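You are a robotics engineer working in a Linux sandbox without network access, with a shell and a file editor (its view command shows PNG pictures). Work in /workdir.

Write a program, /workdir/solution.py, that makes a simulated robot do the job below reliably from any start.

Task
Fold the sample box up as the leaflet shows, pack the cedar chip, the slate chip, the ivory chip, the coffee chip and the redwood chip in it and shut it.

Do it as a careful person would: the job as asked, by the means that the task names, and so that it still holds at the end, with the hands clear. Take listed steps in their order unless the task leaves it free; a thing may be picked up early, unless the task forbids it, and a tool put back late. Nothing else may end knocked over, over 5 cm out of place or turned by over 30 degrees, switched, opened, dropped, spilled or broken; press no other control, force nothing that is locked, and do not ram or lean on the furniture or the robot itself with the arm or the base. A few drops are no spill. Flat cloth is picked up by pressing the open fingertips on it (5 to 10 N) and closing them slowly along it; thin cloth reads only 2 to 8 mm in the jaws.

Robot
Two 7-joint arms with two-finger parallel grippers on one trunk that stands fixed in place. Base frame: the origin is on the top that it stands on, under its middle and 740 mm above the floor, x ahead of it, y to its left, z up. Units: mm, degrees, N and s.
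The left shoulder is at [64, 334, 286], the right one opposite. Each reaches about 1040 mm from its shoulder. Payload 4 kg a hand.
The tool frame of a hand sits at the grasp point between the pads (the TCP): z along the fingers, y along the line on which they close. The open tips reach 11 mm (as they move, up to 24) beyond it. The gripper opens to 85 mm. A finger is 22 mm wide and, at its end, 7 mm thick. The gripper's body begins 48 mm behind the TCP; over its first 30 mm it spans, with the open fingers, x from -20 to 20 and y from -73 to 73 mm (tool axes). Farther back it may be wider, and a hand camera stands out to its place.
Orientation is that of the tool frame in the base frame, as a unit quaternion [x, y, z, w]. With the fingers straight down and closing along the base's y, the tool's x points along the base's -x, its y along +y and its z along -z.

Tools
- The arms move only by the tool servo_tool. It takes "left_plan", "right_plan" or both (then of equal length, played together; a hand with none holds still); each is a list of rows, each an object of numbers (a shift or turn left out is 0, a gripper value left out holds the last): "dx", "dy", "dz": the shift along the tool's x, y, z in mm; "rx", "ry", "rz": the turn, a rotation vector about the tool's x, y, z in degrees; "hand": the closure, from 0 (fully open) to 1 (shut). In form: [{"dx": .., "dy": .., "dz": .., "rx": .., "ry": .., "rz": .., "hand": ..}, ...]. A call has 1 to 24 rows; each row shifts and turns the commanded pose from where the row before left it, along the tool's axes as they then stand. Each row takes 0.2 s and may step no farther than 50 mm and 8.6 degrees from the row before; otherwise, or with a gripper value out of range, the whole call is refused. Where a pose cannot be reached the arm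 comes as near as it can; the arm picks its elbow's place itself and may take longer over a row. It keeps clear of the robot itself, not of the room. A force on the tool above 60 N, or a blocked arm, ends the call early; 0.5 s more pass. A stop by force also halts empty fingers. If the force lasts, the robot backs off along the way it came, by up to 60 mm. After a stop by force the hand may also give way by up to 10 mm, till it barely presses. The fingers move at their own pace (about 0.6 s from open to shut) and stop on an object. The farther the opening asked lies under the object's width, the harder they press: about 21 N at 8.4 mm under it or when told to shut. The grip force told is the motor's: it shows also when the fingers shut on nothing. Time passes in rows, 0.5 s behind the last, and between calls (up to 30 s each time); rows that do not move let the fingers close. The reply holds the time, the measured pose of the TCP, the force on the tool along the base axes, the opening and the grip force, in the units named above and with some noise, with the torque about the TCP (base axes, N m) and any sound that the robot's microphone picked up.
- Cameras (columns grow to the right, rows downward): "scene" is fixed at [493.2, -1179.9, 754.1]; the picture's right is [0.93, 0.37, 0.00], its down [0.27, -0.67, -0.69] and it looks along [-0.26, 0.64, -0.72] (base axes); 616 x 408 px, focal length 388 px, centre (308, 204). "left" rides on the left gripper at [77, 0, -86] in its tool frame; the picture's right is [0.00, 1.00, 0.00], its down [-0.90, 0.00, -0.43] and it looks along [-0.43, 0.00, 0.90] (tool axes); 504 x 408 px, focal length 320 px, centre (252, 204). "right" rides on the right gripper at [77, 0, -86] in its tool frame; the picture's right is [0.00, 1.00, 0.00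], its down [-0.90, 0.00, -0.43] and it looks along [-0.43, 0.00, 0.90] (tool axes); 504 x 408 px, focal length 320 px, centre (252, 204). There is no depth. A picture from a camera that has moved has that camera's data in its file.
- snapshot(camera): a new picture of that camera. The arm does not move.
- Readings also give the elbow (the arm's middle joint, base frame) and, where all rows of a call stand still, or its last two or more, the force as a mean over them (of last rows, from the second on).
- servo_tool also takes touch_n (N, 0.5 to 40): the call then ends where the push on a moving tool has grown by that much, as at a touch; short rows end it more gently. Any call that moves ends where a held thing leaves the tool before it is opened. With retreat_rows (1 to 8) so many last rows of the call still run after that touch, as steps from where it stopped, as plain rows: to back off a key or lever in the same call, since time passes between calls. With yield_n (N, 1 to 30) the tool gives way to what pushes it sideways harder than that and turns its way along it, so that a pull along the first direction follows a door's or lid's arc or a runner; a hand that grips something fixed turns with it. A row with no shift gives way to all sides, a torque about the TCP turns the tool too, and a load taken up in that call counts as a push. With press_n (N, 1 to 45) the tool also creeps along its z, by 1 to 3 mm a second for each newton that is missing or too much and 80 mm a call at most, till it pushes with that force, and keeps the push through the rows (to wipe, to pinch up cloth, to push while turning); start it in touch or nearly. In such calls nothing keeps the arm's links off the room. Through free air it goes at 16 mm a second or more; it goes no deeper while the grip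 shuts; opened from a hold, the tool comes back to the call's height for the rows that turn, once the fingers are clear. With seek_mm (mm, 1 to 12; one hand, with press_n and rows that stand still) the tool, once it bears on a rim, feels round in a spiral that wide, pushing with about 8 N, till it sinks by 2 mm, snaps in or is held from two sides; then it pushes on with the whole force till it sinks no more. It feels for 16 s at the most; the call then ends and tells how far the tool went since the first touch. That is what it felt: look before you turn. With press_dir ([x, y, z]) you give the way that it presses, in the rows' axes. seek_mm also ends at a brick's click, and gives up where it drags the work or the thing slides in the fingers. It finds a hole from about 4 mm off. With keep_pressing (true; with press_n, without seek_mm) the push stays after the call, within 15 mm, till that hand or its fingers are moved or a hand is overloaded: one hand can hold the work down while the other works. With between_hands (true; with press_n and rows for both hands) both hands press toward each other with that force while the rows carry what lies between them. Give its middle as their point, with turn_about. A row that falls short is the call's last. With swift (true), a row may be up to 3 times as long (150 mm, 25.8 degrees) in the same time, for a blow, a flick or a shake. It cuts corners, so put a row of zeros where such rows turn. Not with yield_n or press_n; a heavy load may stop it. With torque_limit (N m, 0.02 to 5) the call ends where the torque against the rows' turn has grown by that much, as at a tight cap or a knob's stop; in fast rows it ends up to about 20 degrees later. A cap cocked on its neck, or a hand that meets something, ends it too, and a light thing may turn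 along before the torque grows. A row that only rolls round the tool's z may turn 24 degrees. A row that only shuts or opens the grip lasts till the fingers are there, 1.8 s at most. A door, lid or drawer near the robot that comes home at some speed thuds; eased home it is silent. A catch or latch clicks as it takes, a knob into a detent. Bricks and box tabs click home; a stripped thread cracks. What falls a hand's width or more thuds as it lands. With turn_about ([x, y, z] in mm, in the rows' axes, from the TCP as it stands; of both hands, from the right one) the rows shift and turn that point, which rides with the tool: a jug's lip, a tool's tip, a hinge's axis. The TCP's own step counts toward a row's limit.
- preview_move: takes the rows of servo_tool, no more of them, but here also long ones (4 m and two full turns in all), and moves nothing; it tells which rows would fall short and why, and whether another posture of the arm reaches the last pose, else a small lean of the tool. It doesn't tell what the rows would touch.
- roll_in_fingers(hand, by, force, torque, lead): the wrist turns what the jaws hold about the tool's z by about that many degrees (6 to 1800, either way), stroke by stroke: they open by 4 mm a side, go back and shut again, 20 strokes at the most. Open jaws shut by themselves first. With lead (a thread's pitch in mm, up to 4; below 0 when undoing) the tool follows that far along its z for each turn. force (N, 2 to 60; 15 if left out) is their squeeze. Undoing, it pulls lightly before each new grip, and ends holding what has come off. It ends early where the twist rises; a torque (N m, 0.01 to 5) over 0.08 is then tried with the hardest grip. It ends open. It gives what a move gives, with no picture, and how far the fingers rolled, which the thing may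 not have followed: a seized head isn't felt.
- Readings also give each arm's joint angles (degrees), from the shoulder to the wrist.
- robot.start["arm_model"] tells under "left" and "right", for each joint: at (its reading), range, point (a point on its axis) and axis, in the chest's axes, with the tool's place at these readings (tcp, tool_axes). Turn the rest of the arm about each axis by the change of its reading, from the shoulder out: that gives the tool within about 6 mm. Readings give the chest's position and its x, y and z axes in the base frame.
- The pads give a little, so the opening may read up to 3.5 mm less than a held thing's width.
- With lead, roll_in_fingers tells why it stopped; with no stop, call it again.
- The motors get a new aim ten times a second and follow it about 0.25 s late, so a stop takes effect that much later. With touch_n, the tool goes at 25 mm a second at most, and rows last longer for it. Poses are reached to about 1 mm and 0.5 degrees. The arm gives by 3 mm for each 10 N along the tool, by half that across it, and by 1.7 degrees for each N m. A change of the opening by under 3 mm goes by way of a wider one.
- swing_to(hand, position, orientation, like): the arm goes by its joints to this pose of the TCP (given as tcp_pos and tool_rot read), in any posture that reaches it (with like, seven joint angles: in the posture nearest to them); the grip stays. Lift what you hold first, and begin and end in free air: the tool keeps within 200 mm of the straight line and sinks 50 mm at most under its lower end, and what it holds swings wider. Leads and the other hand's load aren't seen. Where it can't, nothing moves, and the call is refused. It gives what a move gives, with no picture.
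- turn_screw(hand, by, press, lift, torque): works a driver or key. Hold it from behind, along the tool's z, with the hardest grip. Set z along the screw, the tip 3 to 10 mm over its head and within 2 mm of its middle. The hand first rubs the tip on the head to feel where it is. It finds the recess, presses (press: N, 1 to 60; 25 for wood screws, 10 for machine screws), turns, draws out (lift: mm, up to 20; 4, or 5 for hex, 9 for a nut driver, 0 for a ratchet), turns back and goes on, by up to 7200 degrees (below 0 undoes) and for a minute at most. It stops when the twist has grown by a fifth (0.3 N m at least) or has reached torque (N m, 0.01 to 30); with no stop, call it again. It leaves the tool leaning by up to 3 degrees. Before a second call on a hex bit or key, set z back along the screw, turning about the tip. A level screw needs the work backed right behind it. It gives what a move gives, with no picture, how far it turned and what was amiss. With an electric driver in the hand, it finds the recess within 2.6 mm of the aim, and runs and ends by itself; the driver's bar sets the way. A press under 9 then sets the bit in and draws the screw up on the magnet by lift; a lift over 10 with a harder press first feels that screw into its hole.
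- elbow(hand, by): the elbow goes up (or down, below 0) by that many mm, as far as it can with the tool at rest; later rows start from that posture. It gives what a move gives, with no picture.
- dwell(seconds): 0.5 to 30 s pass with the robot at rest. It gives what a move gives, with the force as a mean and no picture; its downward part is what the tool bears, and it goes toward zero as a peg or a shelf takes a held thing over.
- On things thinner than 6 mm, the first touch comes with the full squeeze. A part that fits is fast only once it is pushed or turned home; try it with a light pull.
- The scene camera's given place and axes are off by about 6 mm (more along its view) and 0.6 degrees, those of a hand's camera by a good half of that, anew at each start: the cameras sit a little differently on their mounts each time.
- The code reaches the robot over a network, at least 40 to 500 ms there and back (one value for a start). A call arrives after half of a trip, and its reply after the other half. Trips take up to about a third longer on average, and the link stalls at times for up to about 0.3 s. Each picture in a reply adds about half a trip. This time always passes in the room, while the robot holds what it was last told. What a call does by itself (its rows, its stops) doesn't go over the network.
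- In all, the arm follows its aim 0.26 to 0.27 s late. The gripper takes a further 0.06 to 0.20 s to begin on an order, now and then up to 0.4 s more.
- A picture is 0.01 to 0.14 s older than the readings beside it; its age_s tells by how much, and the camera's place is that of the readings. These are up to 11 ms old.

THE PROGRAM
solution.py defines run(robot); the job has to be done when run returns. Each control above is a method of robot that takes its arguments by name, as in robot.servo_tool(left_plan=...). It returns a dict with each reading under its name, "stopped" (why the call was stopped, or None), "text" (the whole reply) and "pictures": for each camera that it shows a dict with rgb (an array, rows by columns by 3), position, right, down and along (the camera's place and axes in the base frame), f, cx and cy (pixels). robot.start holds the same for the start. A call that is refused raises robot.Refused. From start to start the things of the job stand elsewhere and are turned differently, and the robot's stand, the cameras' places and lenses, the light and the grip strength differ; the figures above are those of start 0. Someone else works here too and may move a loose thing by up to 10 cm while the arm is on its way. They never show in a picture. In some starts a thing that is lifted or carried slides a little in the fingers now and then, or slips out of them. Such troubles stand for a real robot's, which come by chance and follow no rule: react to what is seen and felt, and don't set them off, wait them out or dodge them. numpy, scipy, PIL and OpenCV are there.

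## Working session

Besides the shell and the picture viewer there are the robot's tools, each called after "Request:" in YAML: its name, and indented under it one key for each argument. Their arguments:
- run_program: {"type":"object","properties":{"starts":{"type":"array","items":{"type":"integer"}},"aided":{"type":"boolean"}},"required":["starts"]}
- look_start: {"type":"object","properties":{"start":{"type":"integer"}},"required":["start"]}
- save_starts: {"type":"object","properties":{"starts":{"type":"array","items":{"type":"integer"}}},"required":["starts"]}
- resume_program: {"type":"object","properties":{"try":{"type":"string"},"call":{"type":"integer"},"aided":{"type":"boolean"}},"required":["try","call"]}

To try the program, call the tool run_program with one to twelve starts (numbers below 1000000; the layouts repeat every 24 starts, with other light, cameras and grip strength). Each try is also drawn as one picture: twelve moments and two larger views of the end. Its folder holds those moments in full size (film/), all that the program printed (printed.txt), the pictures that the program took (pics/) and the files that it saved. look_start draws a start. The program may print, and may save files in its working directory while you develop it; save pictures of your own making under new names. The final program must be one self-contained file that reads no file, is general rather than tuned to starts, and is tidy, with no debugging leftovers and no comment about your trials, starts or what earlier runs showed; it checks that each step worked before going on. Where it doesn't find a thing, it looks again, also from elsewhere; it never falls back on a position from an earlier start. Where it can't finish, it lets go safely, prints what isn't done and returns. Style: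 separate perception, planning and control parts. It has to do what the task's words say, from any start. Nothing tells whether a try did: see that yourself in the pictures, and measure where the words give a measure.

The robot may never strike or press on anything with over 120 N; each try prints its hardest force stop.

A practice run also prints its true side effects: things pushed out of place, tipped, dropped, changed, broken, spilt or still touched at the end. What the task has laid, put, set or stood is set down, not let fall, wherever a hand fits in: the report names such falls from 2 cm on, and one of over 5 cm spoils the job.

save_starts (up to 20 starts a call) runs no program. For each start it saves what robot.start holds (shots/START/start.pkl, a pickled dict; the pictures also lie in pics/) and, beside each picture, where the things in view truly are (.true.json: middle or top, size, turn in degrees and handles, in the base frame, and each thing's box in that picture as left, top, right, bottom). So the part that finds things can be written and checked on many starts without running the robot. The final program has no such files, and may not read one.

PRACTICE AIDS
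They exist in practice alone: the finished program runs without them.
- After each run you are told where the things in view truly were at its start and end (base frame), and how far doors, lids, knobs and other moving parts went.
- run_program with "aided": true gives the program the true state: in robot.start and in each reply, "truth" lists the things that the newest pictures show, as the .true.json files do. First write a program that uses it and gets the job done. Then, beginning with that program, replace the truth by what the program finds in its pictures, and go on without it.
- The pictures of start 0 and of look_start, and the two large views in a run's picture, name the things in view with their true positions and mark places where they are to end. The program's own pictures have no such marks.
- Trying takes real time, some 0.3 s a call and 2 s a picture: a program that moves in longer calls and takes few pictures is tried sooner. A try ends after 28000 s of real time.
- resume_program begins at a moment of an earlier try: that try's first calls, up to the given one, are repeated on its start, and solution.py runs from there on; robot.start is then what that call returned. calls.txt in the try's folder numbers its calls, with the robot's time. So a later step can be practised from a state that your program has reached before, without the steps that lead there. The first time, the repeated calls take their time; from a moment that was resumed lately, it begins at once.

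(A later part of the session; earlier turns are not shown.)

```bash
cd /workdir && cat src/c_steps.py
```

```text
# ---- the steps of folding ------------------------------------------------------------
# Each step takes the box's shape: the box as it is folded now, lying at the origin.

SLOTS = [(0, 38), (-53, -18), (53, -18), (-53, -30), (53, -30), (0, -25), (-53, 20), (53, 20)]
CHIP_GRIPS = [(pitch, offset, lengthwise) for pitch in range(-40, 41, 10)
              for offset, lengthwise in ((-15, 0), (0, 0), (15, 0), (0, 1))]
HOVER, CHIP_GAP = 95.0, 21.0


def except_for(*panels):
    moving = {member for panel in panels for member in family(panel)}
    return [panel for panel in NET if panel not in moving]


def stylus(box, crease, along, pitch, flip, edgewise=False):
    """Poses of a finger that bears on a panel, by how far out from its crease and how high it touches."""
    at, out, up = box.crease(crease)
    axis = np.cross(up, out)
    axis *= np.sign(axis @ (box.axes[:, 0] + box.axes[:, 1]))
    rot = turn(out, pitch) @ tool_frame(-up, flip * (axis if edgewise else out))
    thick, wide = (11, 7) if edgewise else (7, 11)
    at = at + axis * along + out * thick + up * (wide * abs(sind(pitch)) - CARD / 2)

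    def pose(x, z, width=0.0, tilt=0.0):
        lean = turn(np.cross(up, out), tilt)
        return fingers(at + out * x + up * z + lean @ out * width / 2, lean @ rot, width)

    return pose


def on_outside(angle, radius):
    """Where, out from the crease and up from the table, a panel's outer face lies at this radius."""
    return radius * cosd(angle) + CARD / 2 * sind(angle), radius * sind(angle) + CARD / 2 * (1 - cosd(angle))


def holding(shape, spots, states=()):
    """Shut fingers that press the base onto the table at one of the spots; on the lid, they tip the box back first."""
    def path(box, x, y, azimuth, pitch, flip):
        ahead = heading(box.yaw + azimuth)
        rot = tool_frame(ahead * sind(pitch) - UP * cosd(pitch), flip * np.cross(UP, ahead))
        raised = box.angles["back wall"] * np.array([1, 0.66, 0.33, 0.05]) if y > LID_Y else [0]
        tips = [box.origin + box.axes @ [x, y + (y - END_Y) * (cosd(a) - 1), CARD + (y - END_Y) * sind(a)] for a in raised]
        down = [fingers(tip + UP * (3 + 11 * sind(pitch)), rot) for tip in tips]
        return [lifted(down[0], 66)], down

    variants = [(*spot, azimuth, pitch, flip) for spot in spots for pitch in (0, 12, 24, 33, 42, 50, 58)
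                for azimuth in range(0, 360, 20) for flip in FLIPS[:1 + (pitch > 0)]]
    return Part(shape, path, variants, lambda x, y, azimuth, pitch, flip: 0.3 * pitch + 4 * (flip < 0),
                [(state, NET) for state in states or [shape]], lambda x, y, *_: (x, y), keys=2)


def dragging(shape):
    """One finger on the flat blank's balance point."""
    def path(box, azimuth, pitch):
        ahead = heading(box.yaw + azimuth)
        rot = tool_frame(ahead * sind(pitch) - UP * cosd(pitch), np.cross(UP, ahead))
        down = fingers(box.balance_point() * [1, 1, 0] + UP * (CARD + 3 + 11 * sind(pitch)), rot)
        return [lifted(down, 66)], [down]

    return Part(shape, path, itertools.product(range(0, 360, 30), (0, 15)), lambda azimuth, pitch: pitch, keys=2)


def side_grip(box, side, along, pitch, flip, height=22.0, width=0.0, out=0.0):
    base, _ = box.placement()
    rot = turn(base[:, 0], pitch) @ tool_frame(-base[:, 2], flip * base[:, 0])
    return fingers(box.point([side_sign(side) * (SIDE_X + out), along, height]), rot, width)


def closing_on_side(box, side, *grip):
    """Poses over the side, round it, and shut on it."""
    lean = 32 * cosd(box.angles[side])
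    around = side_grip(box, side, *grip, 38.0, lean)
    shut = side_grip(box, side, *grip)
    return [lifted(around, 100 - grip[-1])], [around, side_grip(box, side, *grip, 20.0, 0.6 * lean), shut]


def gripping(shape, side):
    """A hand that takes the box by a side."""
    return Part(shape, lambda box, *grip: closing_on_side(box, side, *grip, 22.0),
                itertools.product((-48, 0, 48), (-24, -12, 0, 12, 24), FLIPS),
                lambda along, pitch, flip: 0.3 * abs(pitch) + 0.08 * abs(along), [(shape, except_for(side))],
                keys=2, panel=side)


def squaring(shape, side):
    return Step([gripping(shape, side)])


def raising_side(shape, side):
    """The finger bites the side's edge and lifts it a little, then gets under it and folds it well over."""
    def path(box, along, pitch, flip):
        pose, start = stylus(box, side, along, pitch, flip, True), np.clip(box.angles[side], 20, 75)
        low = max(WALL * sind(start) - 13, 1)
        under = [pose(WALL * cosd(start) + 12, low)]
        under += [pose(WALL * cosd(a) - 4, WALL * (sind(a) - sind(start)) + low) for a in np.linspace(start, 75, 6)]
        over = [pose(x - 3, z) for x, z in (on_outside(a, 38) for a in (90, 105, 120, 135, 150, 158))]
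        return [pose(WALL + 10, 70)], [pose(WALL + 5, 5)], under + over, [pose(-15, 40), pose(10, 55), pose(10, 100)]

    sign = side_sign(side)
    work = Part(shape, path, itertools.product(range(-40, 61, 20), range(-15, 16, 5), FLIPS),
                lambda along, pitch, flip: 0.3 * abs(pitch) + 0.06 * pitch ** 2 + 0.1 * abs(along), [(shape, except_for(side))],
                lambda along, *_: (sign * (SIDE_X + WALL + 5), along))
    spots = itertools.product((0, -20 * sign, -40 * sign), range(-40, 61, 20))
    return Step([work, holding(shape, spots)], [shape.folded({side: 90})],
                together=lambda work, hold: 0.2 * abs(hold[0]) + 3 * abs(hold[1] - work[0]))


def turning_ear(shape, ear):
    """The finger pushes the ear's tip round, well past square."""
    side, length = NET[ear][0], np.ptp(NET[ear][3][:, 1])
    start = shape.angles[ear] - 25 if shape.angles[ear] > 20 else -55

    def path(box, roll, lean, azimuth):
        rot = turn(heading(box.yaw + azimuth), lean) @ tool_frame(-UP, heading(box.yaw + roll))
        _, out, inward = (unit(v * [1, 1, 0]) for v in box.crease(ear))
        hinge = box.point([side_sign(side) * (SIDE_X + 20), NET[ear][1][1], CARD / 2], side) * [1, 1, 0]

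        def pose(a):
            radial, ahead = out * cosd(a) + inward * sind(a), inward * cosd(a) - out * sind(a)
            radius, height = np.interp(a, [40, 90], [length - 2, length - 14]), np.interp(a, [0, 50], [16, 24])
            return fingers(hinge + radial * radius - ahead * 14 + UP * height, rot)

        return [lifted(pose(start), 70)], [pose(a) for a in np.linspace(start, 144, 10)], [pose(119), lifted(pose(104), 70)]

    leans = [(0, 0), *itertools.product((10, 20), range(0, 360, 45))]
    work = Part(shape, path, [(roll, *lean) for roll in range(0, 360, 45) for lean in leans],
                lambda roll, lean, azimuth: lean + 3 * (roll % 90 > 0), [(shape, except_for(side))], keys=6)
    return Step([work, holding(shape, itertools.product((-70, 0, 70), (-40, 0, 40)))],
                together=lambda work, hold: 0.02 * abs(hold[1]))


TILT = 66.0


def tilting(shape, wall):
    """A hand grips a side and rocks the box onto an end wall, which creases that wall alone."""
    end = np.sign(NET[wall][1][1])

    def path(box, sign, pitch, flip):
        side, grip = SIDES[int(sign > 0)], (end * 66, pitch, flip, 10 + 11 * abs(sind(pitch)))
        rocking = [lifted(side_grip(box.folded({wall: a}, wall), side, *grip), -np.interp(a, [25, 45], [0, 3]))
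                   for a in np.linspace(0, TILT, 7)[1:]]
        return *closing_on_side(box, side, *grip), rocking

    states = [shape.folded({wall: a}, wall) for a in (TILT / 3, 2 * TILT / 3, TILT)]
    work = Part(shape, path, itertools.product(FLIPS, end * np.arange(0, 41, 10), FLIPS),
                lambda sign, pitch, flip: 0.3 * abs(pitch - end * TILT / 2))
    work.plates = [plate for state in states for plate in state.plates()]
    return Step([work], states, [(x, end * y) for x in (-85, 85) for y in (END_Y, 180)])


def bending_over(box, along, pitch, flip, first_pitch):
    """A finger raises the front wall by the inner wall and bends that over; then the fingers spread."""
    start, bent = np.clip(box.angles["front wall"], 14, 70), box.angles["wall top"] + box.angles["inner wall"]

    def behind(wall, bend, back=0):
        pose = stylus(box, "front wall", along, np.interp(wall, [start, 80], [first_pitch, pitch]), flip)
        a, x, z = wall + bend, WALL * cosd(wall) + back, WALL * sind(wall)
        if a < 95:
            return pose(x + 51 * cosd(a) + 5, max(z + 51 * sind(a) - np.interp(a, [22, 65, 90], [28, 14, 9]), 7))
        out, up = on_outside(a, np.interp(a, [90, 140], [43, 38]))
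        return pose(x + out - 3.5, z + up)

    pose, bent = stylus(box, "front wall", along, pitch, flip), max(bent, 0)
    return ([behind(start, bent, 16)] + [behind(wall, bent) for wall in (*np.linspace(start, 75, 6), 85, 92)]
            + [behind(90, max(bend, bent)) for bend in (15, 30, 45, 60, 75, 88)]
            + [pose(-43, 53, width) for width in (8, 16, 24, 32, 40, 48)] + [pose(-43, 45, 48), pose(-43, 37, 43)])


def catching(box, along, pitch, flip):
    """For a wall that has sprung back: one finger keeps the inner wall down while the other pushes the wall upright."""
    pose, start = stylus(box, "front wall", along, pitch, flip), max(box.angles["front wall"], 10)
    if start > 75:
        return [pose(-43, 53, 48), pose(-43, 37, 43)]
    upright = [pose(WALL * cosd(a) + 1, max(WALL * sind(a) - 8, 7)) for a in np.linspace(start, 86, 7)]
    return ([pose(WALL * cosd(start) + 18, 7)] + upright + upright[-1:] * 30 + [pose(45, 30), pose(45, 100)]
            + [pose(-10, 100, 70, 18), pose(-10, 51, 70, 18)] + [pose(-12, 51, width, 18) for width in (60, 50)]
            + [pose(x, 51, 40, 18) for x in (-19, -31, -43)] + [pose(-43, 42, 39, 6), pose(-43, 35, 39)])


def rolling(shape):
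    """The open fingers roll the inner wall down inside the front wall, squeeze the two together and press the tabs home."""
    def path(box, along, pitch, flip, first_pitch):
        pose, sways = stylus(box, "front wall", along, pitch, flip), 3.5 * np.array([1, 2, 3, 4, 4, 3, 2, 1, 0])
        sprung = box.angles["wall top"] + box.angles["inner wall"] > 75
        raising = catching(box, along, pitch, flip) if sprung else bending_over(box, along, pitch, flip, first_pitch)
        down = [pose(-43, 28, 39), pose(-41, 20, 36), pose(-38, 14, 33)]
        shut = [pose(-5 - width, 8, width) for width in (27, 21, 15, 9)] + [pose(-10.5, 8)] * 4
        rocking = [stylus(box, "front wall", along, pitch + sway, flip)(-8, 10) for sway in (*-sways, *sways)]
        return ([lifted(raising[0], 80)], raising, down + shut, rocking,
                [pose(-25.5, 12, 30)] * 3 + [pose(-25.5, 100, 30)], [pose(-10.5, 80)] * 3 + [pose(-10.5, 57)])

    variants = itertools.product(range(-75, 76, 25), range(-20, 21, 10), FLIPS, (-25, -12, 0, 12, 25))
    work = Part(shape, path, [v for v in variants if abs(v[1] - v[3]) < 30],
                lambda along, pitch, flip, first: 0.7 * abs(pitch) + 0.3 * abs(first) + 0.1 * abs(along),
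                [(shape, except_for("front wall", "left front ear", "right front ear"))], keys=16)
    states = [shape.folded({"front wall": 90, "wall top": min(a, 90), "inner wall": max(a - 90, 0)}) for a in (30, 60, 90, 135)]
    hold = holding(shape, itertools.product(range(-75, 76, 25), (35, 68)), [shape, *states])
    return Step([work, hold], states[:1], [(-60, -END_Y), (60, -END_Y)], lambda work, hold: 0.4 * abs(hold[0] - work[0]))


def crimping(shape, panel):
    """The fingers take a wing or the flap by its edge, rock the lid onto the table and turn the panel over."""
    wing, depth = "wing" in panel, 23.0
    length, end = (40, 106) if wing else (38, 112)

    def path(box, skew, flip):
        start = box.angles[panel]

        def pose(a, raised=1.0, askew=0.0, width=0.0, back=0.0):
            state = box.folded({"back wall": 2 + (box.angles["back wall"] - 2) * raised, "lid": box.angles["lid"] * raised})
            at, out, up = state.crease(panel)
            at = at + state.placement("lid")[0][:, 1] * 8 * wing
            radial, normal = out * cosd(a) + up * sind(a), up * cosd(a) - out * sind(a)
            closing = up * cosd(a + askew) - out * sind(a + askew)
            rot = turn(closing, skew) @ tool_frame(-out * cosd(a + askew) - up * sind(a + askew), flip * closing)
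            tip = (at + radial * (length - depth / cosd(askew) + 9 * abs(sind(skew)))
                   + normal * CARD / 2 - closing * max(width, CARD) / 2)
            return fingers(tip - rot[:, 2] * back, rot, max(width, CARD))[0], rot, width

        askew = max((45 if wing else 35) - start, 0)
        close = [pose(start, 1, askew, 45, 2)]
        close += [pose(start + askew - m, 1, m, (depth * sind(m) / cosd(m) + CARD) * (m > 0)) for m in np.linspace(askew, 0, 5)]
        close += close[-1:] * 2
        released = pose(65)
        return ([pose(start, 1, askew, 45, 70)], close, [pose(70, 0.5), pose(90, 0), pose(end, 0)],
                [pose(90, 0), pose(70, 0.3), released] + [opened(released, 35)] * 3
                + [shifted(opened(released, 35), -70 * released[1][:, 2])])

    work = Part(shape, path, itertools.product(range(-30, 31, 15), FLIPS), lambda skew, flip: 0.4 * abs(skew), keys=14)
    return Step([work], [shape.folded({}, "back wall")], [(-70, 235), (70, 235), (0, END_Y)] if wing else [(-80, 150), (80, 150)])


def flattening(shape):
    """One hand holds the lid down on the table while the other folds the flap right over."""
    def path(box, along, pitch, flip):
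        pose = stylus(box.folded({}, "back wall"), "lid flap", along, pitch, flip, True)
        over = [pose(x - 1, z) for x, z in (on_outside(a, 30) for a in (75, 90, 105, 120, 135, 150, 163))]
        return [pose(35, 110)], [pose(35, 22)] + over, [pose(-15, 30), pose(10, 40), pose(20, 110)]

    rocked = shape.folded({}, "back wall")
    work = Part(shape, path, itertools.product((-50, 0, 50), range(-20, 21, 10), FLIPS),
                lambda along, pitch, flip: 0.7 * abs(pitch) + 0.04 * abs(along), [(rocked, except_for("lid flap"))],
                lambda along, *_: (along, 235))
    return Step([work, holding(shape, itertools.product(range(-50, 51, 25), (165, 195, 225)), [rocked])], [rocked],
                together=lambda work, hold: 0.05 * abs(hold[0] - work[0]))


def chip_pose(chip, grip, turned, height, gap=CHIP_GAP):
    """The pose with the fingertips beside a chip, open by `gap` more than it, and `height` over its underside when shut."""
    pitch, offset, lengthwise = grip
    closing, span = heading(chip.yaw + turned + 90 * lengthwise), CHIP[int(lengthwise)]
    tip = chip.centre + np.cross(UP, closing) * offset + UP * (height - CHIP[2] / 2 + 11 * abs(sind(pitch)))
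    return opened(fingers(tip, turn(closing, pitch) @ tool_frame(-UP, closing), span), min(span + gap, OPEN))


def chip_path(chip, grip, turned):
    return [chip_pose(chip, grip, turned, height) for height in (HOVER, 25, 5)]


def free_slots(packed):
    """Places in the box's frame for the next chip: first beside those that are packed, then on top of one."""
    lower = [chip for chip in packed if chip.centre[2] < CHIP[2]]
    upper = [chip.block for chip in packed if chip not in lower]
    outline = level(rim(CHIP_OUTLINE, 8.0, 0.0)[0])
    places = [np.array([*slot, CARD + CHIP[2] / 2]) for slot in SLOTS]
    places = [place for place in places if block_gap(place + outline, 0.0, [chip.block for chip in lower]) > 4.5]
    tops = [np.clip(chip.centre + UP * CHIP[2], [-53, -30, 0], [53, 42, WALL]) for chip in lower[::-1]]
    return places + [top for top in tops if block_gap(top + outline, 0.0, upper) > 4.5]


def slot_place(box, slot):
    return Chip(box.point(slot), box.yaw)


def packing(shape, slot, packed, chip, hand, picks):
    """The hand sets a chip down in a slot, in the grip with which it picked the chip up."""
    def path(box, *variant):
        over, near, down = (chip_pose(slot_place(box, slot), variant[:3], variant[3], height, 8)
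                            for height in (120 - slot[2], 25, 5))
        return [over], [near, down]

    variants = [(*grip, turned) for grip in picks for turned in (0, 180)]
    gaps = block_gap(hand_spheres(*stack([path(shape, *variant)[1][1] for variant in variants])), HAND_RADII,
                     [neighbour.block for neighbour in packed])
    work = Part(shape, path, variants, lambda *variant: picks[variant[:3]][0], [(shape, NET)], allowed=gaps >= 3)
    work.errand = np.array([hand_spheres(*stack([chip_pose(chip, grip, picks[grip][1], height) for height in (14, HOVER)]))
                            for grip in map(tuple, work.variants[:, :3])])
    return Step([work], footing=list(itertools.product((-85, 85), (-60, 60))), hands=[hand])


def lid_edge_angle(box):
    edge = box.local(box.point([0, FLAP_Y, 0], "lid"))
    return np.degrees(np.arctan2(edge[2], edge[1] - END_Y))


def creasing_lid(shape):
    """One finger raises the lid and bends it forward while the other hand stands as a stop before the box."""
    def path(box, pitch, flip, lean):
        x, y = box.axes[:, 0], box.axes[:, 1]
        rot, start = turn(x, -lean) @ turn(y, pitch) @ tool_frame(-UP, flip * y), lid_edge_angle(box)

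        def pose(out, height):
            return fingers(box.point([0, END_Y + out + 7, height + 11 * abs(sind(pitch))]), rot)

        def behind(a, back=0):
            return pose(212 * cosd(a) + 5 + back, 212 * sind(a) - np.interp(a, [24, 90], [35, 25]))

        over = [pose(out, height + WALL) for out, height in (on_outside(90 + a, 140) for a in (10, 20, 30, 40))]
        return ([lifted(behind(start, 12), 80)], [behind(start, 12)] + [behind(a) for a in np.linspace(start, 90, 5)] + over,
                [over[0], behind(75), behind(55), lifted(behind(50, 12), 70)])

    def stop(box, pitch, lean, flip):
        x, y = box.axes[:, 0], box.axes[:, 1]
        there = fingers(box.point([0, -END_Y - 10.5, 18]), turn(x, lean) @ turn(y, pitch) @ tool_frame(-UP, flip * y))
        return [shifted(there, 80 * UP - 8 * y)], [shifted(there, -8 * y), there]

    states = [shape.folded({"back wall": a, "lid": b}) for a, b in ((55, 0), (90, 0), (90, 40))]
    work = Part(shape, path, itertools.product(range(-30, 31, 10), FLIPS, (0, 10)),
                lambda pitch, flip, lean: 0.5 * abs(pitch) + 0.3 * lean)
    helper = Part(shape, stop, itertools.product(range(-50, 51, 10), (10, 20, 30), FLIPS),
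                  lambda pitch, lean, flip: 0.2 * abs(pitch), [(states[-1], NET)])
    return Step([work, helper], states, list(itertools.product((-85, 85), (-70, 55))))


def tucking(shape):
    """Each hand takes a corner of the lid between its open fingers, so that the wing is held in as the lid comes down."""
    askew, width = 25, 55.0

    def path(box, sign, pitch, flip):
        y, outward = box.axes[:, 1], sign * box.axes[:, 0]

        def on(a, out=0.0, radius=128.0, off=0.0):
            normal, radial = y * cosd(a) + UP * sind(a), UP * cosd(a) - y * sind(a)
            closing = outward * cosd(askew) - normal * sind(askew)
            rot = turn(closing * sign, pitch) @ tool_frame(-UP + closing * closing[2], flip * closing)
            inner = (box.point([0, END_Y, WALL + CARD / 2]) + radial * radius
                     + normal * (CARD / 2 + 11 * abs(rot[:, 0] @ normal) + off)
                     + outward * (WING_X - 6 - width * cosd(askew) + 11 * abs(rot[:, 0] @ outward) + out))
            return fingers(inner + closing * width / 2, rot, width)

        def behind(a, back=0):
            return shifted(on(0, 35, 163.5), y * (210 * cosd(a) + back) + UP * (210 * sind(a) - 240))

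        start = min(lid_edge_angle(box), 90)
        rise = [behind(start, 16)] + [behind(a) for a in np.linspace(start, 90, 3)] + [on(14, 35), on(28, 35)]
        down = [on(28, 18)] + [on(a) for a in (28, 38, 48, 58, 68)]
        return [lifted(rise[0], 80)], rise, down, [on(68, 16), on(68, 16, off=12), lifted(on(68, 16, off=12), 90)]

    parts = [Part(shape, path, itertools.product([sign], range(-30, 31, 10), FLIPS),
                  lambda sign, pitch, flip: 0.3 * abs(pitch), keys=12) for sign in FLIPS]
    return Step(parts, [shape.folded({"back wall": 90, "lid": a}) for a in (10, 45)], list(itertools.product((-85, 85), (-70, 55))))


def closing_lid(shape):
    """The open fingers straddle the lid's edge, so that the flap is held in as it enters; then they press the lid home."""
    askew, width = 10, 55.0

    def path(box, along, pitch, flip):
        closing = box.axes[:, 1] * cosd(askew) + UP * sind(askew)
        rot = turn(closing, pitch) @ tool_frame(-UP + closing * closing[2], flip * closing)

        def on_lid(a, y):
            return box.point([along, y, WALL + CARD + (END_Y - y) * cosd(a) / sind(a) + 11 * abs(sind(pitch))])

        def astride(a, front):
            return fingers(on_lid(a, front + width * cosd(askew)) - closing * width / 2, rot, width)

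        start = min(box.angles["lid"], 74) - 3
        entering = [astride(start, -90), astride(max(start, 68), -77), *(astride(a, -71) for a in (72, 76, 81))]
        leaving = [lifted(astride(81, -78), 3), lifted(astride(81, -78), 60)]
        above = fingers(on_lid(60, -28), rot)
        home = [fingers(on_lid(76, -30), rot), fingers(on_lid(86, -32), rot), fingers(on_lid(91, -37), rot)]
        return [lifted(entering[0], 80)], entering, leaving + [above] * 3, home, [lifted(home[-1], 15), lifted(home[-1], 150)]

    return Step([Part(shape, path, itertools.product((-30, 0, 30), range(-30, 31, 10), FLIPS),
                      lambda along, pitch, flip: 0.3 * abs(pitch) + 0.1 * abs(along))], footing=[(0, -60)])
```

```bash
cd /workdir && cat src/a_geom.py src/d_ctl.py
```

```text
"""Folds the sample box, packs the five chips and shuts the lid.

Parts: geometry (the blank's net), perception, planning, control, and the job itself.
Lengths are in mm, angles in degrees, forces in N.
"""
import contextlib
import itertools
import re

import cv2
import numpy as np
from scipy import ndimage, sparse
from scipy.sparse.csgraph import dijkstra
from scipy.spatial import ConvexHull, KDTree
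from scipy.spatial.distance import cdist
from scipy.spatial.transform import Rotation

# ======================================================================================
# Geometry
# ======================================================================================

UP = np.array([0.0, 0.0, 1.0])
FLIPS = (1, -1)


class Trouble(Exception):
    """A step could not be planned or did not work."""


def unit(v):
    v = np.asarray(v, float)
    return v / np.maximum(np.linalg.norm(v, axis=-1, keepdims=True), 1e-9)


def dot(a, b):
    return np.sum(a * b, axis=-1)


def turn(axis, degrees):
    x, y, z = unit(axis)
    cross = np.array([[0, -z, y], [z, 0, -x], [-y, x, 0]])
    return np.eye(3) + sind(degrees) * cross + (1 - cosd(degrees)) * cross @ cross


def cosd(degrees):
    return np.cos(np.radians(degrees))


def sind(degrees):
    return np.sin(np.radians(degrees))


def wrap(degrees, period=360.0):
    return (degrees + period / 2) % period - period / 2


def heading(degrees):
    return np.array([cosd(degrees), sind(degrees), 0.0])


def bearing(v):
    return np.degrees(np.arctan2(v[..., 1], v[..., 0]))


def tool_frame(along, closing):
    """Orientation of a hand whose fingers point `along` and close along `closing`."""
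    z = unit(along)
    y = unit(closing - z * (closing @ z))
    return np.column_stack([np.cross(y, z), y, z])


def tip_reach(width):
    """How far the fingertips stand out beyond the TCP at this opening."""
    return np.sqrt(57.5 ** 2 - (width / 2 - 5.7) ** 2) - 33.0


def level(points, height=0.0):
    return np.concatenate([points, np.full((*points.shape[:-1], 1), height)], -1)


def lattice(low, high, step):
    return np.stack(np.meshgrid(*[np.arange(a, b + step / 2, step) for a, b in zip(low, high)], indexing="ij"), -1)


def rim(outline, step, margin=3.0):
    """Points along a polygon's sides, with their outward normals."""
    outline = np.asarray(outline, float)
    ahead = np.roll(outline, -1, 0)
    winding = np.sign(np.sum(outline[:, 0] * ahead[:, 1] - outline[:, 1] * ahead[:, 0]))
    points, normals = [], []
    for a, b in zip(outline, ahead):
        length = np.linalg.norm(b - a) - 2 * margin
        count = int(round(length / step))
        along = unit(b - a)
        points += [a + along * (margin + length * (k + 0.5) / count) for k in range(count)]
        normals += [winding * np.array([along[1], -along[0]])] * max(count, 0)
    return np.array(points).reshape(-1, 2), np.array(normals).reshape(-1, 2)


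CARD = 3.0
WALL = 48.0
CHIP = np.array([45.0, 70.0, 19.0])
CHIP_OUTLINE = CHIP[:2] / 2 * [(-1, -1), (1, -1), (1, 1), (-1, 1)]
SIDE_X, EAR_Y, END_Y, LID_Y, FLAP_Y, WING_X = 111.5, 83.3, 86.5, 134.4, 297.7, 107.0


def _net():
    """The flat blank: panel -> (parent, point on its crease, direction away from it, outline).

    The origin is the middle of the base, X runs to the right side and Y towards the lid.
    """
    def strip(half, y0, y1):
        return [(-half, y0), (half, y0), (half, y1), (-half, y1)]

    inner = [(109.5, -141.5), (106.5, -186.5), (80, -186.5), (78, -189.3), (48.5, -189.3), (46.5, -186.5)]
    net = {
        "base": (None, (0, 0), (0, 1), strip(SIDE_X, -END_Y, END_Y)),
        "front wall": ("base", (0, -END_Y), (0, -1), strip(SIDE_X, -END_Y, -134.6)),
        "wall top": ("front wall", (0, -134.6), (0, -1), strip(110.0, -134.6, -141.5)),
        "inner wall": ("wall top", (0, -141.5), (0, -1), inner + [(-x, y) for x, y in inner[::-1]]),
        "back wall": ("base", (0, END_Y), (0, 1), strip(SIDE_X, END_Y, LID_Y)),
        "lid": ("back wall", (0, LID_Y), (0, 1), strip(WING_X, LID_Y, FLAP_Y)),
        "lid flap": ("lid", (0, FLAP_Y), (0, 1), [(-102, FLAP_Y), (102, FLAP_Y), (90, 336), (-90, 336)]),
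    }
    for word, s in (("right", 1), ("left", -1)):
        def mirrored(points):
            return [(s * x, y) for x, y in points]

        side = word + " side"
        net[side] = ("base", (s * SIDE_X, 0), (s, 0),
                     mirrored([(SIDE_X, -EAR_Y), (159.5, -EAR_Y), (159.5, EAR_Y), (SIDE_X, EAR_Y)]))
        net[word + " front ear"] = (side, (s * 136, -EAR_Y), (0, -1), mirrored(
            [(114.5, -EAR_Y), (114.5, -142), (147.5, -142), (157.5, -123.5), (157.5, -EAR_Y)]))
        net[word + " back ear"] = (side, (s * 136, EAR_Y), (0, 1), mirrored(
            [(114.5, EAR_Y), (114.5, 137.5), (147.5, 137.5), (157.5, 118.5), (157.5, EAR_Y)]))
        net[word + " lid wing"] = ("lid", (s * WING_X, 225), (s, 0), mirrored(
            [(WING_X, 140), (117, 146), (126, 152), (137, 167), (146.8, 185), (146.5, 275), (WING_X, 290)]))
    return {name: (parent, np.array([*at, CARD / 2]), np.array([*out, 0.0]), np.array(outline, float))
            for name, (parent, at, out, outline) in net.items()}


NET = _net()
HULLS = {panel: ConvexHull(NET[panel][3]).equations for panel in NET}
SIDES, WINGS = ("left side", "right side"), ("left lid wing", "right lid wing")


def covers(panel, flat, margin=0.0):
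    return (flat @ HULLS[panel][:, :2].T + HULLS[panel][:, 2] < margin).all(-1)


def on_blank(flat, margin=0.0):
    return np.any([covers(panel, flat, margin) for panel in NET], 0)


def family(panel):
    """The panel and all that hang on it."""
    return [panel] + [member for child in NET if NET[child][0] == panel for member in family(child)]


def limb(panel):
    """All the panels of the chain on the base that this one belongs to."""
    return family(panel) if NET[panel][0] == "base" else limb(NET[panel][0])


def side_sign(panel):
    return np.sign(NET[panel][1][0])


class Box:
    """Where the blank lies, how far each crease is folded, and whether it is tipped onto an end wall."""

    def __init__(self, origin, yaw, angles=None, rests_on="base"):
        self.origin = np.array([origin[0], origin[1], 0.0])
        self.yaw, self.rests_on = float(yaw), rests_on
        self.angles = dict.fromkeys(NET, 0.0) | (angles or {})
        self.axes = turn(UP, self.yaw)
        self._placed = {None: self._hinged(self.axes, self.origin, rests_on, -self.angles[rests_on])}

    @staticmethod
    def _hinged(rot, shift, panel, angle):
        _, at, (x, y, _), _ = NET[panel]
        own = turn((y, -x, 0), angle)
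        return rot @ own, shift + rot @ (at - own @ at)

    def folded(self, angles, rests_on=None):
        return Box(self.origin, self.yaw, self.angles | angles, rests_on or self.rests_on)

    def moved(self, x, y, yaw):
        return Box((x, y), yaw, self.angles, self.rests_on)

    def placement(self, panel=None):
        """Rotation and shift that take the panel from the flat net to the base frame."""
        if panel not in self._placed:
            self._placed[panel] = self._hinged(*self.placement(NET[panel][0]), panel, self.angles[panel])
        return self._placed[panel]

    def point(self, p, panel=None):
        rot, shift = self.placement(panel)
        return np.asarray(p, float) @ rot.T + shift

    def local(self, p):
        return (np.asarray(p, float) - self.origin) @ self.axes

    def crease(self, panel):
        """A point on the panel's crease, its unfolded direction and the side it folds to."""
        parent, at, out, _ = NET[panel]
        rot = self.placement(parent)[0]
        return self.point(at, parent), rot @ out, rot @ UP

    def plates(self, panels=NET):
        """The panels as blocks (middle, axes, half sizes)."""
        spans = {panel: (NET[panel][3].min(0), NET[panel][3].max(0)) for panel in panels}
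        return [(self.point([*(low + high) / 2, CARD / 2], panel), self.placement(panel)[0],
                 np.array([*(high - low) / 2, CARD / 2])) for panel, (low, high) in spans.items()]

    def edge_points(self):
        """Points along all the panels' edges."""
        return np.concatenate([self.point(level(np.concatenate([flat, rim(flat, 35.0)[0]]), CARD / 2), panel)
                               for panel, (_, _, _, flat) in NET.items()])

    def balance_point(self):
        middles, _, halves = (np.array(part) for part in zip(*self.plates()))
        return np.average(middles, 0, halves.prod(1))


class Chip:
    """A chip lying flat: its middle and the direction of its short side."""

    def __init__(self, centre, yaw):
        self.centre, self.yaw = np.asarray(centre, float), float(yaw)
        self.axes = turn(UP, self.yaw)
        self.block = self.centre, self.axes, CHIP / 2


# ======================================================================================
# Control
# ======================================================================================

class Hands:
    """Turns poses into servo rows and keeps the latest readings."""

    def __init__(self, robot, planner):
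        self.robot, self.planner, self.arms, self.reading = robot, planner, planner.arms, robot.start
        self.aim = {hand: self.pose(hand) for hand in HANDS}
        self.clicks = 0

    def note(self, reply):
        if "left_tcp_pos" in reply:
            self.reading = reply
        self.clicks += sum(line.count("click") for line in reply["text"].splitlines() if "heard" in line)
        return reply

    def pose(self, hand):
        return (np.array(self.reading[hand + "_tcp_pos"], float),
                Rotation.from_quat(self.reading[hand + "_tool_rot"]).as_matrix(), self.width(hand))

    def body(self, hand):
        return self.arms[hand].spheres(*self.pose(hand), np.array(self.reading[hand + "_elbow"], float))

    def force(self, hand):
        return np.array(self.reading[hand + "_force"], float)

    def width(self, hand):
        return float(np.clip(self.reading[hand + "_width"], 0, OPEN))

    def holds(self, hand):
        """Whether the fingers press on something thicker than card."""
        return self.width(hand) > max(self.aim[hand][2] + 8, 15) and self.reading[hand + "_gripper_force"] > 5

    def picture(self, camera):
        return self.note(self.robot.snapshot(camera=camera))["pictures"][camera]

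    def dwell(self, seconds):
        self.note(self.robot.dwell(seconds=seconds))

    def waypoints(self, paths, step):
        """Equally long paths, cut into poses that are one row apart."""
        last, points = dict(self.aim), []
        for poses in zip(*paths.values()):
            spins = [Rotation.from_matrix(last[hand][1].T @ pose[1]).as_rotvec(degrees=True) for hand, pose in zip(paths, poses)]
            count = int(max(np.ceil(max(np.linalg.norm(pose[0] - last[hand][0]) / step, np.linalg.norm(spin) / 8.0, 1))
                            for hand, pose, spin in zip(paths, poses, spins)))
            for t in np.arange(1, count) / count:
                points.append({hand: (last[hand][0] * (1 - t) + pose[0] * t,
                                      last[hand][1] @ turn(spin, np.linalg.norm(spin) * t), last[hand][2])
                               for hand, pose, spin in zip(paths, poses, spins)})
            points.append(dict(zip(paths, poses)))
            last |= points[-1]
        return points

    def rows(self, hand, points):
        rows = []
        for (p, rot, _), (q, goal, width) in itertools.pairwise([self.aim[hand]] + [point[hand] for point in points]):
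            values = [*(q - p) @ rot, *Rotation.from_matrix(rot.T @ goal).as_rotvec(degrees=True), np.clip(1 - width / OPEN, 0, 1)]
            rows.append(dict(zip(("dx", "dy", "dz", "rx", "ry", "rz", "hand"), map(float, values))))
        return rows

    def forecast(self, hand, points):
        """Row by row: how far the elbow strays from the planned posture, and the arm's gaps to the room and the other arm."""
        arm, joints, body, rows = self.arms[hand], np.array(self.reading[hand + "_joint angles"]), self.body(other(hand)), []
        for pose in (point[hand] for point in points):
            joints, elbow = arm.follow(joints, pose)
            centres, radii = (part[LINKS] for part in arm.spheres(*pose, elbow))
            stray = np.linalg.norm(elbow - arm.posture(*pose[:2])[0]) + 100 * (joints[5] < 9 or abs(joints[6]) > 173)
            rows.append((stray, (self.planner.room.gap(centres) - radii).min(), body_gap(centres, radii, body)))
        return np.array(rows).T

    def rows_in_shape(self, hand, points, free):
        """Sees to it that the elbow is where the planner counts on it, and tells for how many rows it stays so."""
        for again in (False, True):
            stray, *gaps = self.forecast(hand, points[:24])
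            amiss = (stray > (50 if free else 80)) | (stray > 15) & (np.min(gaps, 0) < 12)
            count = np.append(amiss, True).argmax()
            if count >= min(3, len(points)):
                return count
            if not again:
                self.reshape(hand) if free else self.note(self.robot.elbow(hand=hand, by=300))
        if gaps[0][:3].min() < -8 and stray[:3].max() > 15:
            raise Trouble(f"the {hand} elbow would touch something")
        return 3

    def reshape(self, hand):
        """In free air, brings the arm to the planned posture."""
        p, rot, width = self.aim[hand]
        if self.reading[hand + "_joint angles"][5] < 0:
            p = p + UP * max(300 - p[2], 0)
        try:
            self.note(self.robot.swing_to(hand=hand, position=p.tolist(), like=self.arms[hand].joints((p, rot)).tolist(),
                                          orientation=Rotation.from_matrix(rot).as_quat().tolist()))
        except self.robot.Refused:
            self.note(self.robot.elbow(hand=hand, by=300))
        self.aim[hand] = opened(self.pose(hand), width)

    def settle(self, hand):
        """Reshapes the arm if it is not in the planned posture."""
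        if self.forecast(hand, [self.aim])[0, 0] > 20:
            self.reshape(hand)

    def move(self, paths, step=45.0, holding=False, free=False, **options):
        """Runs one or both hands through their poses; True if a touch ended the move early."""
        points = self.waypoints(paths, step)
        while points:
            count = 24 if options else min(self.rows_in_shape(hand, points, free) for hand in paths)
            batch = points[:count]
            reply = self.note(self.robot.servo_tool(**{hand + "_plan": self.rows(hand, batch) for hand in paths}, **options))
            stopped, points = reply["stopped"] or "", points[count:]
            self.aim |= batch[-1]
            if not (stopped or options or "out of reach" in reply["text"] or "short by" in reply["text"]):
                continue
            for hand in paths:
                self.resync(hand)
            if "left the tool" in stopped and not holding:
                row = re.search(r"row (\d+)", stopped)
                points = batch[int(row.group(1)) if row else count:] + points
            elif stopped and "touch_n" in options and "as much as was asked" in stopped:
                return True
            elif stopped or not options and max(np.linalg.norm(self.aim[hand][0] - batch[-1][hand][0]) for hand in paths) > 12:
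                raise Trouble(f"the move of the {' and '.join(paths)} hand ended early: {stopped or 'out of reach'}")
            if points:
                points = self.waypoints({hand: [point[hand] for point in points] for hand in paths}, 48.0)
        return False

    def go(self, hand, poses, step=45.0, **options):
        return self.move({hand: poses}, step, **options)

    def arrive(self, hand, poses, step=45.0, **options):
        """A move that ends in free air, where the reading tells the true aim."""
        self.go(hand, list(poses) + [poses[-1]] * 2, step, **options)
        self.aim[hand] = opened(self.pose(hand), poses[-1][2])

    def cruise(self, hand, poses, holding=False):
        """A move through free air that ends in the planned posture."""
        self.arrive(hand, poses, holding=holding, free=True)
        self.settle(hand)

    def resync(self, hand):
        """Takes the pose that the arm is told to hold from its measured pose and its give under load."""
        p, rot, _ = self.pose(hand)
        self.aim[hand] = p - rot @ (rot.T @ self.force(hand) * [0.15, 0.15, 0.35]), rot, self.aim[hand][2]

    def press(self, hand, force, rows=8, **options):
        """Pushes straight down with a set force."""
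        self.go(hand, [self.aim[hand]] * rows, press_n=float(force),
                press_dir=[float(v) for v in -self.aim[hand][1][2]], **options)

    def lift(self, hand, height=70.0):
        """Eases off what the hand presses on and rises."""
        self.resync(hand)
        self.arrive(hand, [lifted(self.aim[hand], up) for up in (6, 12, height)])
```

```bash
cd /workdir && for s in 0 1 3 8 13 18 21 23; do echo "== $s"; grep -E "Trying|SEE|Planning|STOP|Looking|fell|stays|backing" runs/094_start$s/log.txt | cut -c1-150 | head -14; awk '/close_lid/{f=1} f' runs/094_start$s/log.txt | cut -c1-170; done
```

```text
== 0
Trying the back wall again: it stands at 3 degrees
Trying a chip again: the chip is not to be seen where it was
Trying a chip again: a finger came down on something beside the chip
  [673] STOP stopped in row 3 (left hand): the held thing left the tool; the commanded pose is now the measured one [[92.9, 33.8, 3.1, 106.7, 39.0, 32
Trying the lid again: the fingers missed the side
  [688] SEE err [1.2 0.3] -0.4 {'lf': (80, 88), 'llw': (67, 88)}
  [694] SEE err [0.1 0.9] -0.3 {'llw': (67, 88)}
  [697] STOP stopped in row 4 (left hand): the held thing left the tool; the commanded pose is now the measured one [[92.9, 38.1, 6.1, 103.2, 51.3, 22
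Trying the lid again: it stands at 79 degrees
  [716] SEE err [0.6 0.2] 0.4 {'rlw': (75, 88)}
  [725] STOP stopped in row 3 (left hand): the held thing left the tool; the commanded pose is now the measured one [[94.0, 39.3, 8.3, 104.7, 53.8, 19
  [742] SEE err [-0.1 -0. ] -0.3 {'rlw': (71, 88)}
[694] close_lid lid ('l', [-30, -30, 1])
   [696] [-28.8 -44.6  76.8] w57.6 [-1.8 -0.4 13. ] False wt80 bw86 lid80 lf89
  [697] STOP stopped in row 4 (left hand): the held thing left the tool; the commanded pose is now the measured one [[92.9, 38.1, 6.1, 103.2, 51.3, 22.5, 111.7], [-59.9, 
   [699] [-32.9 -26.9 119.8] w0.0 [-0.3  0.4 -0.5] False wt80 bw86 lid80 lf90
   [701] [-28.8 -30.4  87.2] w0.0 [-0.1 -0.3  2.3] False wt80 bw86 lid80 lf90
   [703] [-29.9 -30.3  86.7] w0.0 [-1.6  1.   3.8] True wt81 bw86 lid80 lf89
   [705] [-28.7 -35.9 204.3] w0.0 [0.4 0.4 0.1] False wt81 bw86 lid80 lf89
   [711] [ -9.8   3.2 293.5] w85.1 [-0.2 -0.8 -0.7] False wt81 bw86 lid80 lf89
    -> F 13 1 | fw90 wt81 iw98 bw86 lid80 lf89 rs91 rfe90 rbe90 rlw88 ls90 lfe90 lbe90 llw88
Trying the lid again: it stands at 79 degrees
  [716] SEE err [0.6 0.2] 0.4 {'rlw': (75, 88)}
[722] close_lid lid ('l', [-30, -30, 1])
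   [724] [-28.9 -44.3  76.7] w57.6 [-1.5 -0.1 12.1] False wt81 bw86 lid80 lf90
  [725] STOP stopped in row 3 (left hand): the held thing left the tool; the commanded pose is now the measured one [[94.0, 39.3, 8.3, 104.7, 53.8, 19.6, 109.1], [-59.9, 
   [727] [-31.3 -29.7 123.2] w0.0 [-0.2 -0.4 -0.1] False wt81 bw86 lid81 lf93
   [729] [-30.1 -28.4  85. ] w0.0 [ 0.6 -0.8  0.4] False wt81 bw86 lid81 lf93
   [731] [-30.2 -34.5  53.3] w0.0 [0.4 1.3 1.7] False wt81 bw90 lid91 lf93
   [734] [-31.3 -37.3 204.8] w0.0 [-0.7 -0.5  1.2] False wt81 bw90 lid91 lf93
   [739] [-10.3  -3.5 274.4] w84.8 [-0.3 -0.5  0. ] False wt81 bw90 lid91 lf93
  [742] SEE err [-0.1 -0. ] -0.3 {'rlw': (71, 88)}
    -> F 12 2 | fw90 wt81 iw98 bw90 lid91 lf93 rs90 rfe90 rbe90 rlw88 ls90 lfe90 lbe90 llw88
== 1
Looking from elsewhere: the right hand cannot get out of the way
Planning anew: the chip is not to be seen where it was
Trying a chip again: the chip is not to be seen where it was
  [745] STOP stopped in row 4 (left hand): the held thing left the tool; the commanded pose is now the measured one [[78.7, 45.9, 9.4, 81.1, -15.1, 28
[756] close_lid lid ('r', [0, 20, -1])
   [759] [ -0.7 -44.2  67.3] w54.9 [ 0.5 -1.8  3.1] False wt80 bw88 lid82 lf101
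   [761] [ -0.1 -27.9 119.9] w0.1 [-0.1 -0.2  0.6] False wt80 bw88 lid82 lf95
   [763] [ -1.3 -30.3  84.4] w0.1 [-0.1  0.5  0.1] False wt80 bw88 lid82 lf95
   [765] [ -0.6 -36.8  54.4] w0.1 [-0.2  1.3  2.4] False wt80 bw90 lid90 lf95
   [768] [  1.5 -36.7 202.9] w0.1 [ 1.2 -0.5  0.8] False wt80 bw90 lid90 lf95
   [770] [  0.5  -7.9 272.7] w85.2 [-0.4  0.7  0.4] False wt80 bw90 lid90 lf95
    -> F 1 4 | fw90 wt80 iw99 bw90 lid90 lf95 rs90 rfe90 rbe90 rlw88 ls90 lfe90 lbe90 llw88
== 3
Trying the front wall again: the left elbow would touch something
  [329] SEE err [2. 2.] 0.4 {'lfe': (88, 73)}
  [356] STOP stopped in row 3 (left hand): the held thing left the tool; the commanded pose is now the measured one [[68.9, 59.3, -1.2, 60.0, 1.0, 60.
  [679] STOP stopped in row 3 (left hand): the held thing left the tool; the commanded pose is now the measured one [[84.3, 42.7, 6.3, 86.7, 11.4, 30.
[686] close_lid lid ('r', [30, 20, -1])
   [689] [ 30.5 -43.9  67.3] w55.1 [-0.7 -1.5  2.2] False wt81 bw89 lid81 lf102
   [691] [ 29.4 -26.7 120.2] w0.0 [ 0.5 -0.8  0.2] False wt81 bw89 lid81 lf96
   [693] [ 30.6 -30.7  83.7] w0.0 [ 0.1 -0.  -0.3] False wt81 bw89 lid81 lf96
   [695] [ 30.4 -38.   53.6] w0.0 [-0.3  2.3  1.9] False wt81 bw90 lid90 lf96
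   [698] [ 29.2 -36.8 201.4] w0.0 [ 0.5 -0.7  0. ] False wt81 bw90 lid90 lf96
   [700] [ 11.3  -0.4 276.5] w85.2 [-0.6  0.6  0. ] False wt81 bw90 lid90 lf96
    -> F 1 3 | fw90 wt81 iw98 bw90 lid90 lf96 rs89 rfe90 rbe90 rlw87 ls89 lfe90 lbe90 llw88
== 8
Trying the back wall again: it stands at 0 degrees
Trying the back wall again: it stands at 3 degrees
Trying the back wall again: it stands at 8 degrees
Trying a chip again: the fingers did not get the chip
  [768] STOP stopped in row 4 (left hand): the held thing left the tool; the commanded pose is now the measured one [[100.3, 35.3, 14.2, 104.5, 26.9, 
Trying the lid again: the fingers missed the side
  [785] SEE err [0.1 0.7] 0.1 {'lf': (80, 87), 'rlw': (71, 88), 'llw': (99, 88)}
Trying the lid again: the fingers missed the side
  [797] SEE err [-0.8  0.5] -0.2 {'lf': (79, 87), 'rlw': (58, 89), 'llw': (79, 88)}
  [805] SEE err [-1.4  0.7] -0.2 {'rlw': (58, 89)}
  [808] STOP stopped in row 4 (left hand): the held thing left the tool; the commanded pose is now the measured one [[79.7, 59.6, -1.4, 47.1, 10.9, 76
  [820] SEE err [-0.7  0.8] -0.1 {'rlw': (61, 89)}
Trying the lid again: it stands at 80 degrees
  [823] SEE err [-0.3  0.2] -0.1 {'lf': (80, 87), 'rlw': (76, 89), 'llw': (81, 88)}
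[805] close_lid lid ('l', [0, 0, -1])
   [807] [ -1.  -45.8  72.5] w56.5 [-3.4 -2.4 13.1] False wt81 bw86 lid80 lf87
  [808] STOP stopped in row 4 (left hand): the held thing left the tool; the commanded pose is now the measured one [[79.7, 59.6, -1.4, 47.1, 10.9, 76.4, -21.4], [-104.0,
   [810] [  0.7 -27.8 118.2] w0.0 [-0.7  0.5  0.9] False wt81 bw86 lid80 lf88
   [812] [  0.7 -30.5  82.4] w0.0 [-1.4  1.2  5.5] False wt81 bw86 lid80 lf87
   [814] [  0.7 -30.4  82.7] w0.0 [1.8 0.5 2.4] True wt81 bw86 lid80 lf87
   [816] [ -0.2 -35.9 199.9] w0.0 [-0.2 -0.8 -0.4] False wt81 bw86 lid80 lf87
   [818] [-10.9   4.4 292.4] w85.3 [-0.9 -0.1  0.8] False wt81 bw86 lid80 lf87
  [820] SEE err [-0.7  0.8] -0.1 {'rlw': (61, 89)}
    -> F 14 1 | fw90 wt81 iw98 bw86 lid80 lf87 rs91 rfe90 rbe89 rlw89 ls90 lfe90 lbe92 llw88
Trying the lid again: it stands at 80 degrees
  [823] SEE err [-0.3  0.2] -0.1 {'lf': (80, 87), 'rlw': (76, 89), 'llw': (81, 88)}
[829] close_lid lid ('r', [30, 30, -1])
   [831] [ 30.9 -43.4  75.4] w59.5 [-0.6 -1.6 27.4] False wt85 bw86 lid80 lf88
  [832] STOP stopped in row 3 (right hand): the held thing left the tool; the commanded pose is now the measured one [[30.6, 31.2, 1.4, 76.3, -0.8, 72.5, 0.9], [-40.7, 26
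   [834] [ 30.7 -28.  123. ] w0.0 [-1.   0.2  0.8] False wt85 bw89 lid77 lf93
   [836] [ 29.9 -30.   86.2] w0.0 [ 0.  -0.6  4.7] False wt85 bw89 lid77 lf92
   [838] [ 30.1 -29.9  86.1] w0.0 [1.2 0.2 3.6] True wt86 bw89 lid78 lf92
   [840] [ 29.1 -37.1 202.6] w0.0 [ 0.4  0.6 -0.3] False wt86 bw89 lid78 lf92
   [842] [ 10.2   3.8 293.8] w84.6 [0.1 0.3 0.4] False wt86 bw89 lid78 lf92
    -> F 1 27 | fw89 wt86 iw98 bw89 lid78 lf92 rs91 rfe90 rbe89 rlw89 ls90 lfe90 lbe92 llw88
Trying the lid again: it stands at 77 degrees
  [847] SEE err [-1.1  0.4] 0.4 {'lf': (82, 92), 'rlw': (76, 89), 'llw': (81, 88)}
[850] close_lid lid ('r', [30, 30, -1])
   [852] [ 29.6 -42.3  75.8] w57.5 [ 0.7 -3.3 19.5] False wt86 bw86 lid80 lf90
  [853] STOP stopped in row 4 (right hand): the held thing left the tool; the commanded pose is now the measured one [[30.6, 31.2, 1.4, 76.3, -0.8, 72.5, 0.9], [-36.8, 24
   [855] [ 29.  -26.3 121. ] w0.1 [-0.4  0.5 -0.3] False wt86 bw86 lid80 lf91
   [857] [ 30.  -31.   86.7] w0.1 [ 0.2 -0.   2. ] False wt86 bw86 lid80 lf91
   [859] [ 30.6 -38.5  57. ] w0.1 [0.1 1.  1.5] False wt86 bw90 lid89 lf92
   [862] [ 28.8 -36.1 202.6] w0.1 [-0.2 -0.4 -0.5] False wt86 bw90 lid89 lf92
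   [864] [ 12.1  -2.1 273.9] w85.3 [ 0.   0.1 -0.2] False wt86 bw90 lid89 lf92
  [866] SEE err [-1.4  0.4] -0.0 {'lf': (76, 92), 'rlw': (72, 88)}
    -> F 1 20 | fw89 wt86 iw94 bw90 lid89 lf92 rs90 rfe90 rbe89 rlw88 ls90 lfe90 lbe92 llw88
== 13
Trying a chip again: the chip is not to be seen where it was
  [606] SEE err [-1.7 -4.4] -0.5 {}
  [643] STOP stopped in row 4 (right hand): the held thing left the tool; the commanded pose is now the measured one [[91.3, 35.7, 6.2, 102.6, 32.8, 3
Trying the lid again: the fingers missed the side
  [658] SEE err [-1.9  1.5] 0.5 {'lf': (69, 94), 'llw': (95, 88)}
== 18
Looking from elsewhere: the right hand cannot get out of the way
Looking from elsewhere: the right hand cannot get out of the way
Trying the left side again: the fingers did not get the chip
  [136] SEE err [-0.8 -0.4] 0.4 {'rs': (81, 88)}
Trying the back wall again: it stands at 4 degrees
Trying the back wall again: it stands at 11 degrees
Trying the back wall again: it stands at 12 degrees
  [715] STOP stopped in row 3 (right hand): the held thing left the tool; the commanded pose is now the measured one [[82.0, 43.1, 6.8, 86.1, 11.1, 30
[725] close_lid lid ('r', [0, 20, -1])
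   [728] [ -0.4 -43.3  67.1] w55.6 [ 0.8 -1.1  2. ] False wt80 bw87 lid83 lf101
   [730] [ -0.7 -27.3 120.2] w0.1 [-0.3 -0.3  0.2] False wt80 bw87 lid83 lf93
   [732] [  1.2 -31.3  83.1] w0.1 [-0.2  0.1  0.2] False wt80 bw87 lid83 lf93
   [734] [ -0.1 -37.3  54.2] w0.1 [1.2 2.  3.2] False wt80 bw91 lid90 lf93
   [737] [ -0.8 -36.9 202.4] w0.1 [-0.5 -0.3 -0.7] False wt80 bw90 lid90 lf93
   [739] [ 12.8   0.1 273.4] w84.8 [-0.4 -0.6  0.1] False wt80 bw90 lid90 lf93
    -> F 1 4 | fw90 wt80 iw98 bw90 lid90 lf93 rs89 rfe90 rbe90 rlw88 ls89 lfe90 lbe90 llw88
== 21
  [93] SEE err [-2.6 -0.2] -0.3 {'rs': (3, 20)}
Trying the right side again: the finger slipped off the edge
  [298] STOP stopped in row 3 (left hand): the held thing left the tool; the commanded pose is now the measured one [[71.1, 60.9, 5.1, 55.6, -4.6, 64.
Trying the lid again: the fingers missed the side
  [669] SEE err [-0.2  0.2] -0.3 {'lf': (81, 96), 'llw': (95, 88)}
== 23
Looking from elsewhere: the right hand cannot get out of the way
Looking from elsewhere: the right hand cannot get out of the way
Looking from elsewhere: the right hand cannot get out of the way
  [265] STOP stopped in row 3 (right hand): the held thing left the tool; the commanded pose is now the measured one [[73.0, 79.4, -0.1, 31.8, -20.4, 
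Trying the inner wall again: the inner wall does not go down
  [273] SEE err [-0.7  0.3] -0.3 {'iw': (52, 40)}
  [288] SEE err [-1.2  0.2] 0.5 {'wt': (33, 53)}
  [292] SEE err [-1.2 -0.1] -0.4 {'wt': (30, 53)}
Trying a chip again: the fingers did not get the chip
Trying the lid again: the fingers missed the side
  [705] SEE err [-1.4 -0. ] 0.3 {'lf': (68, 94), 'rlw': (67, 88)}
```

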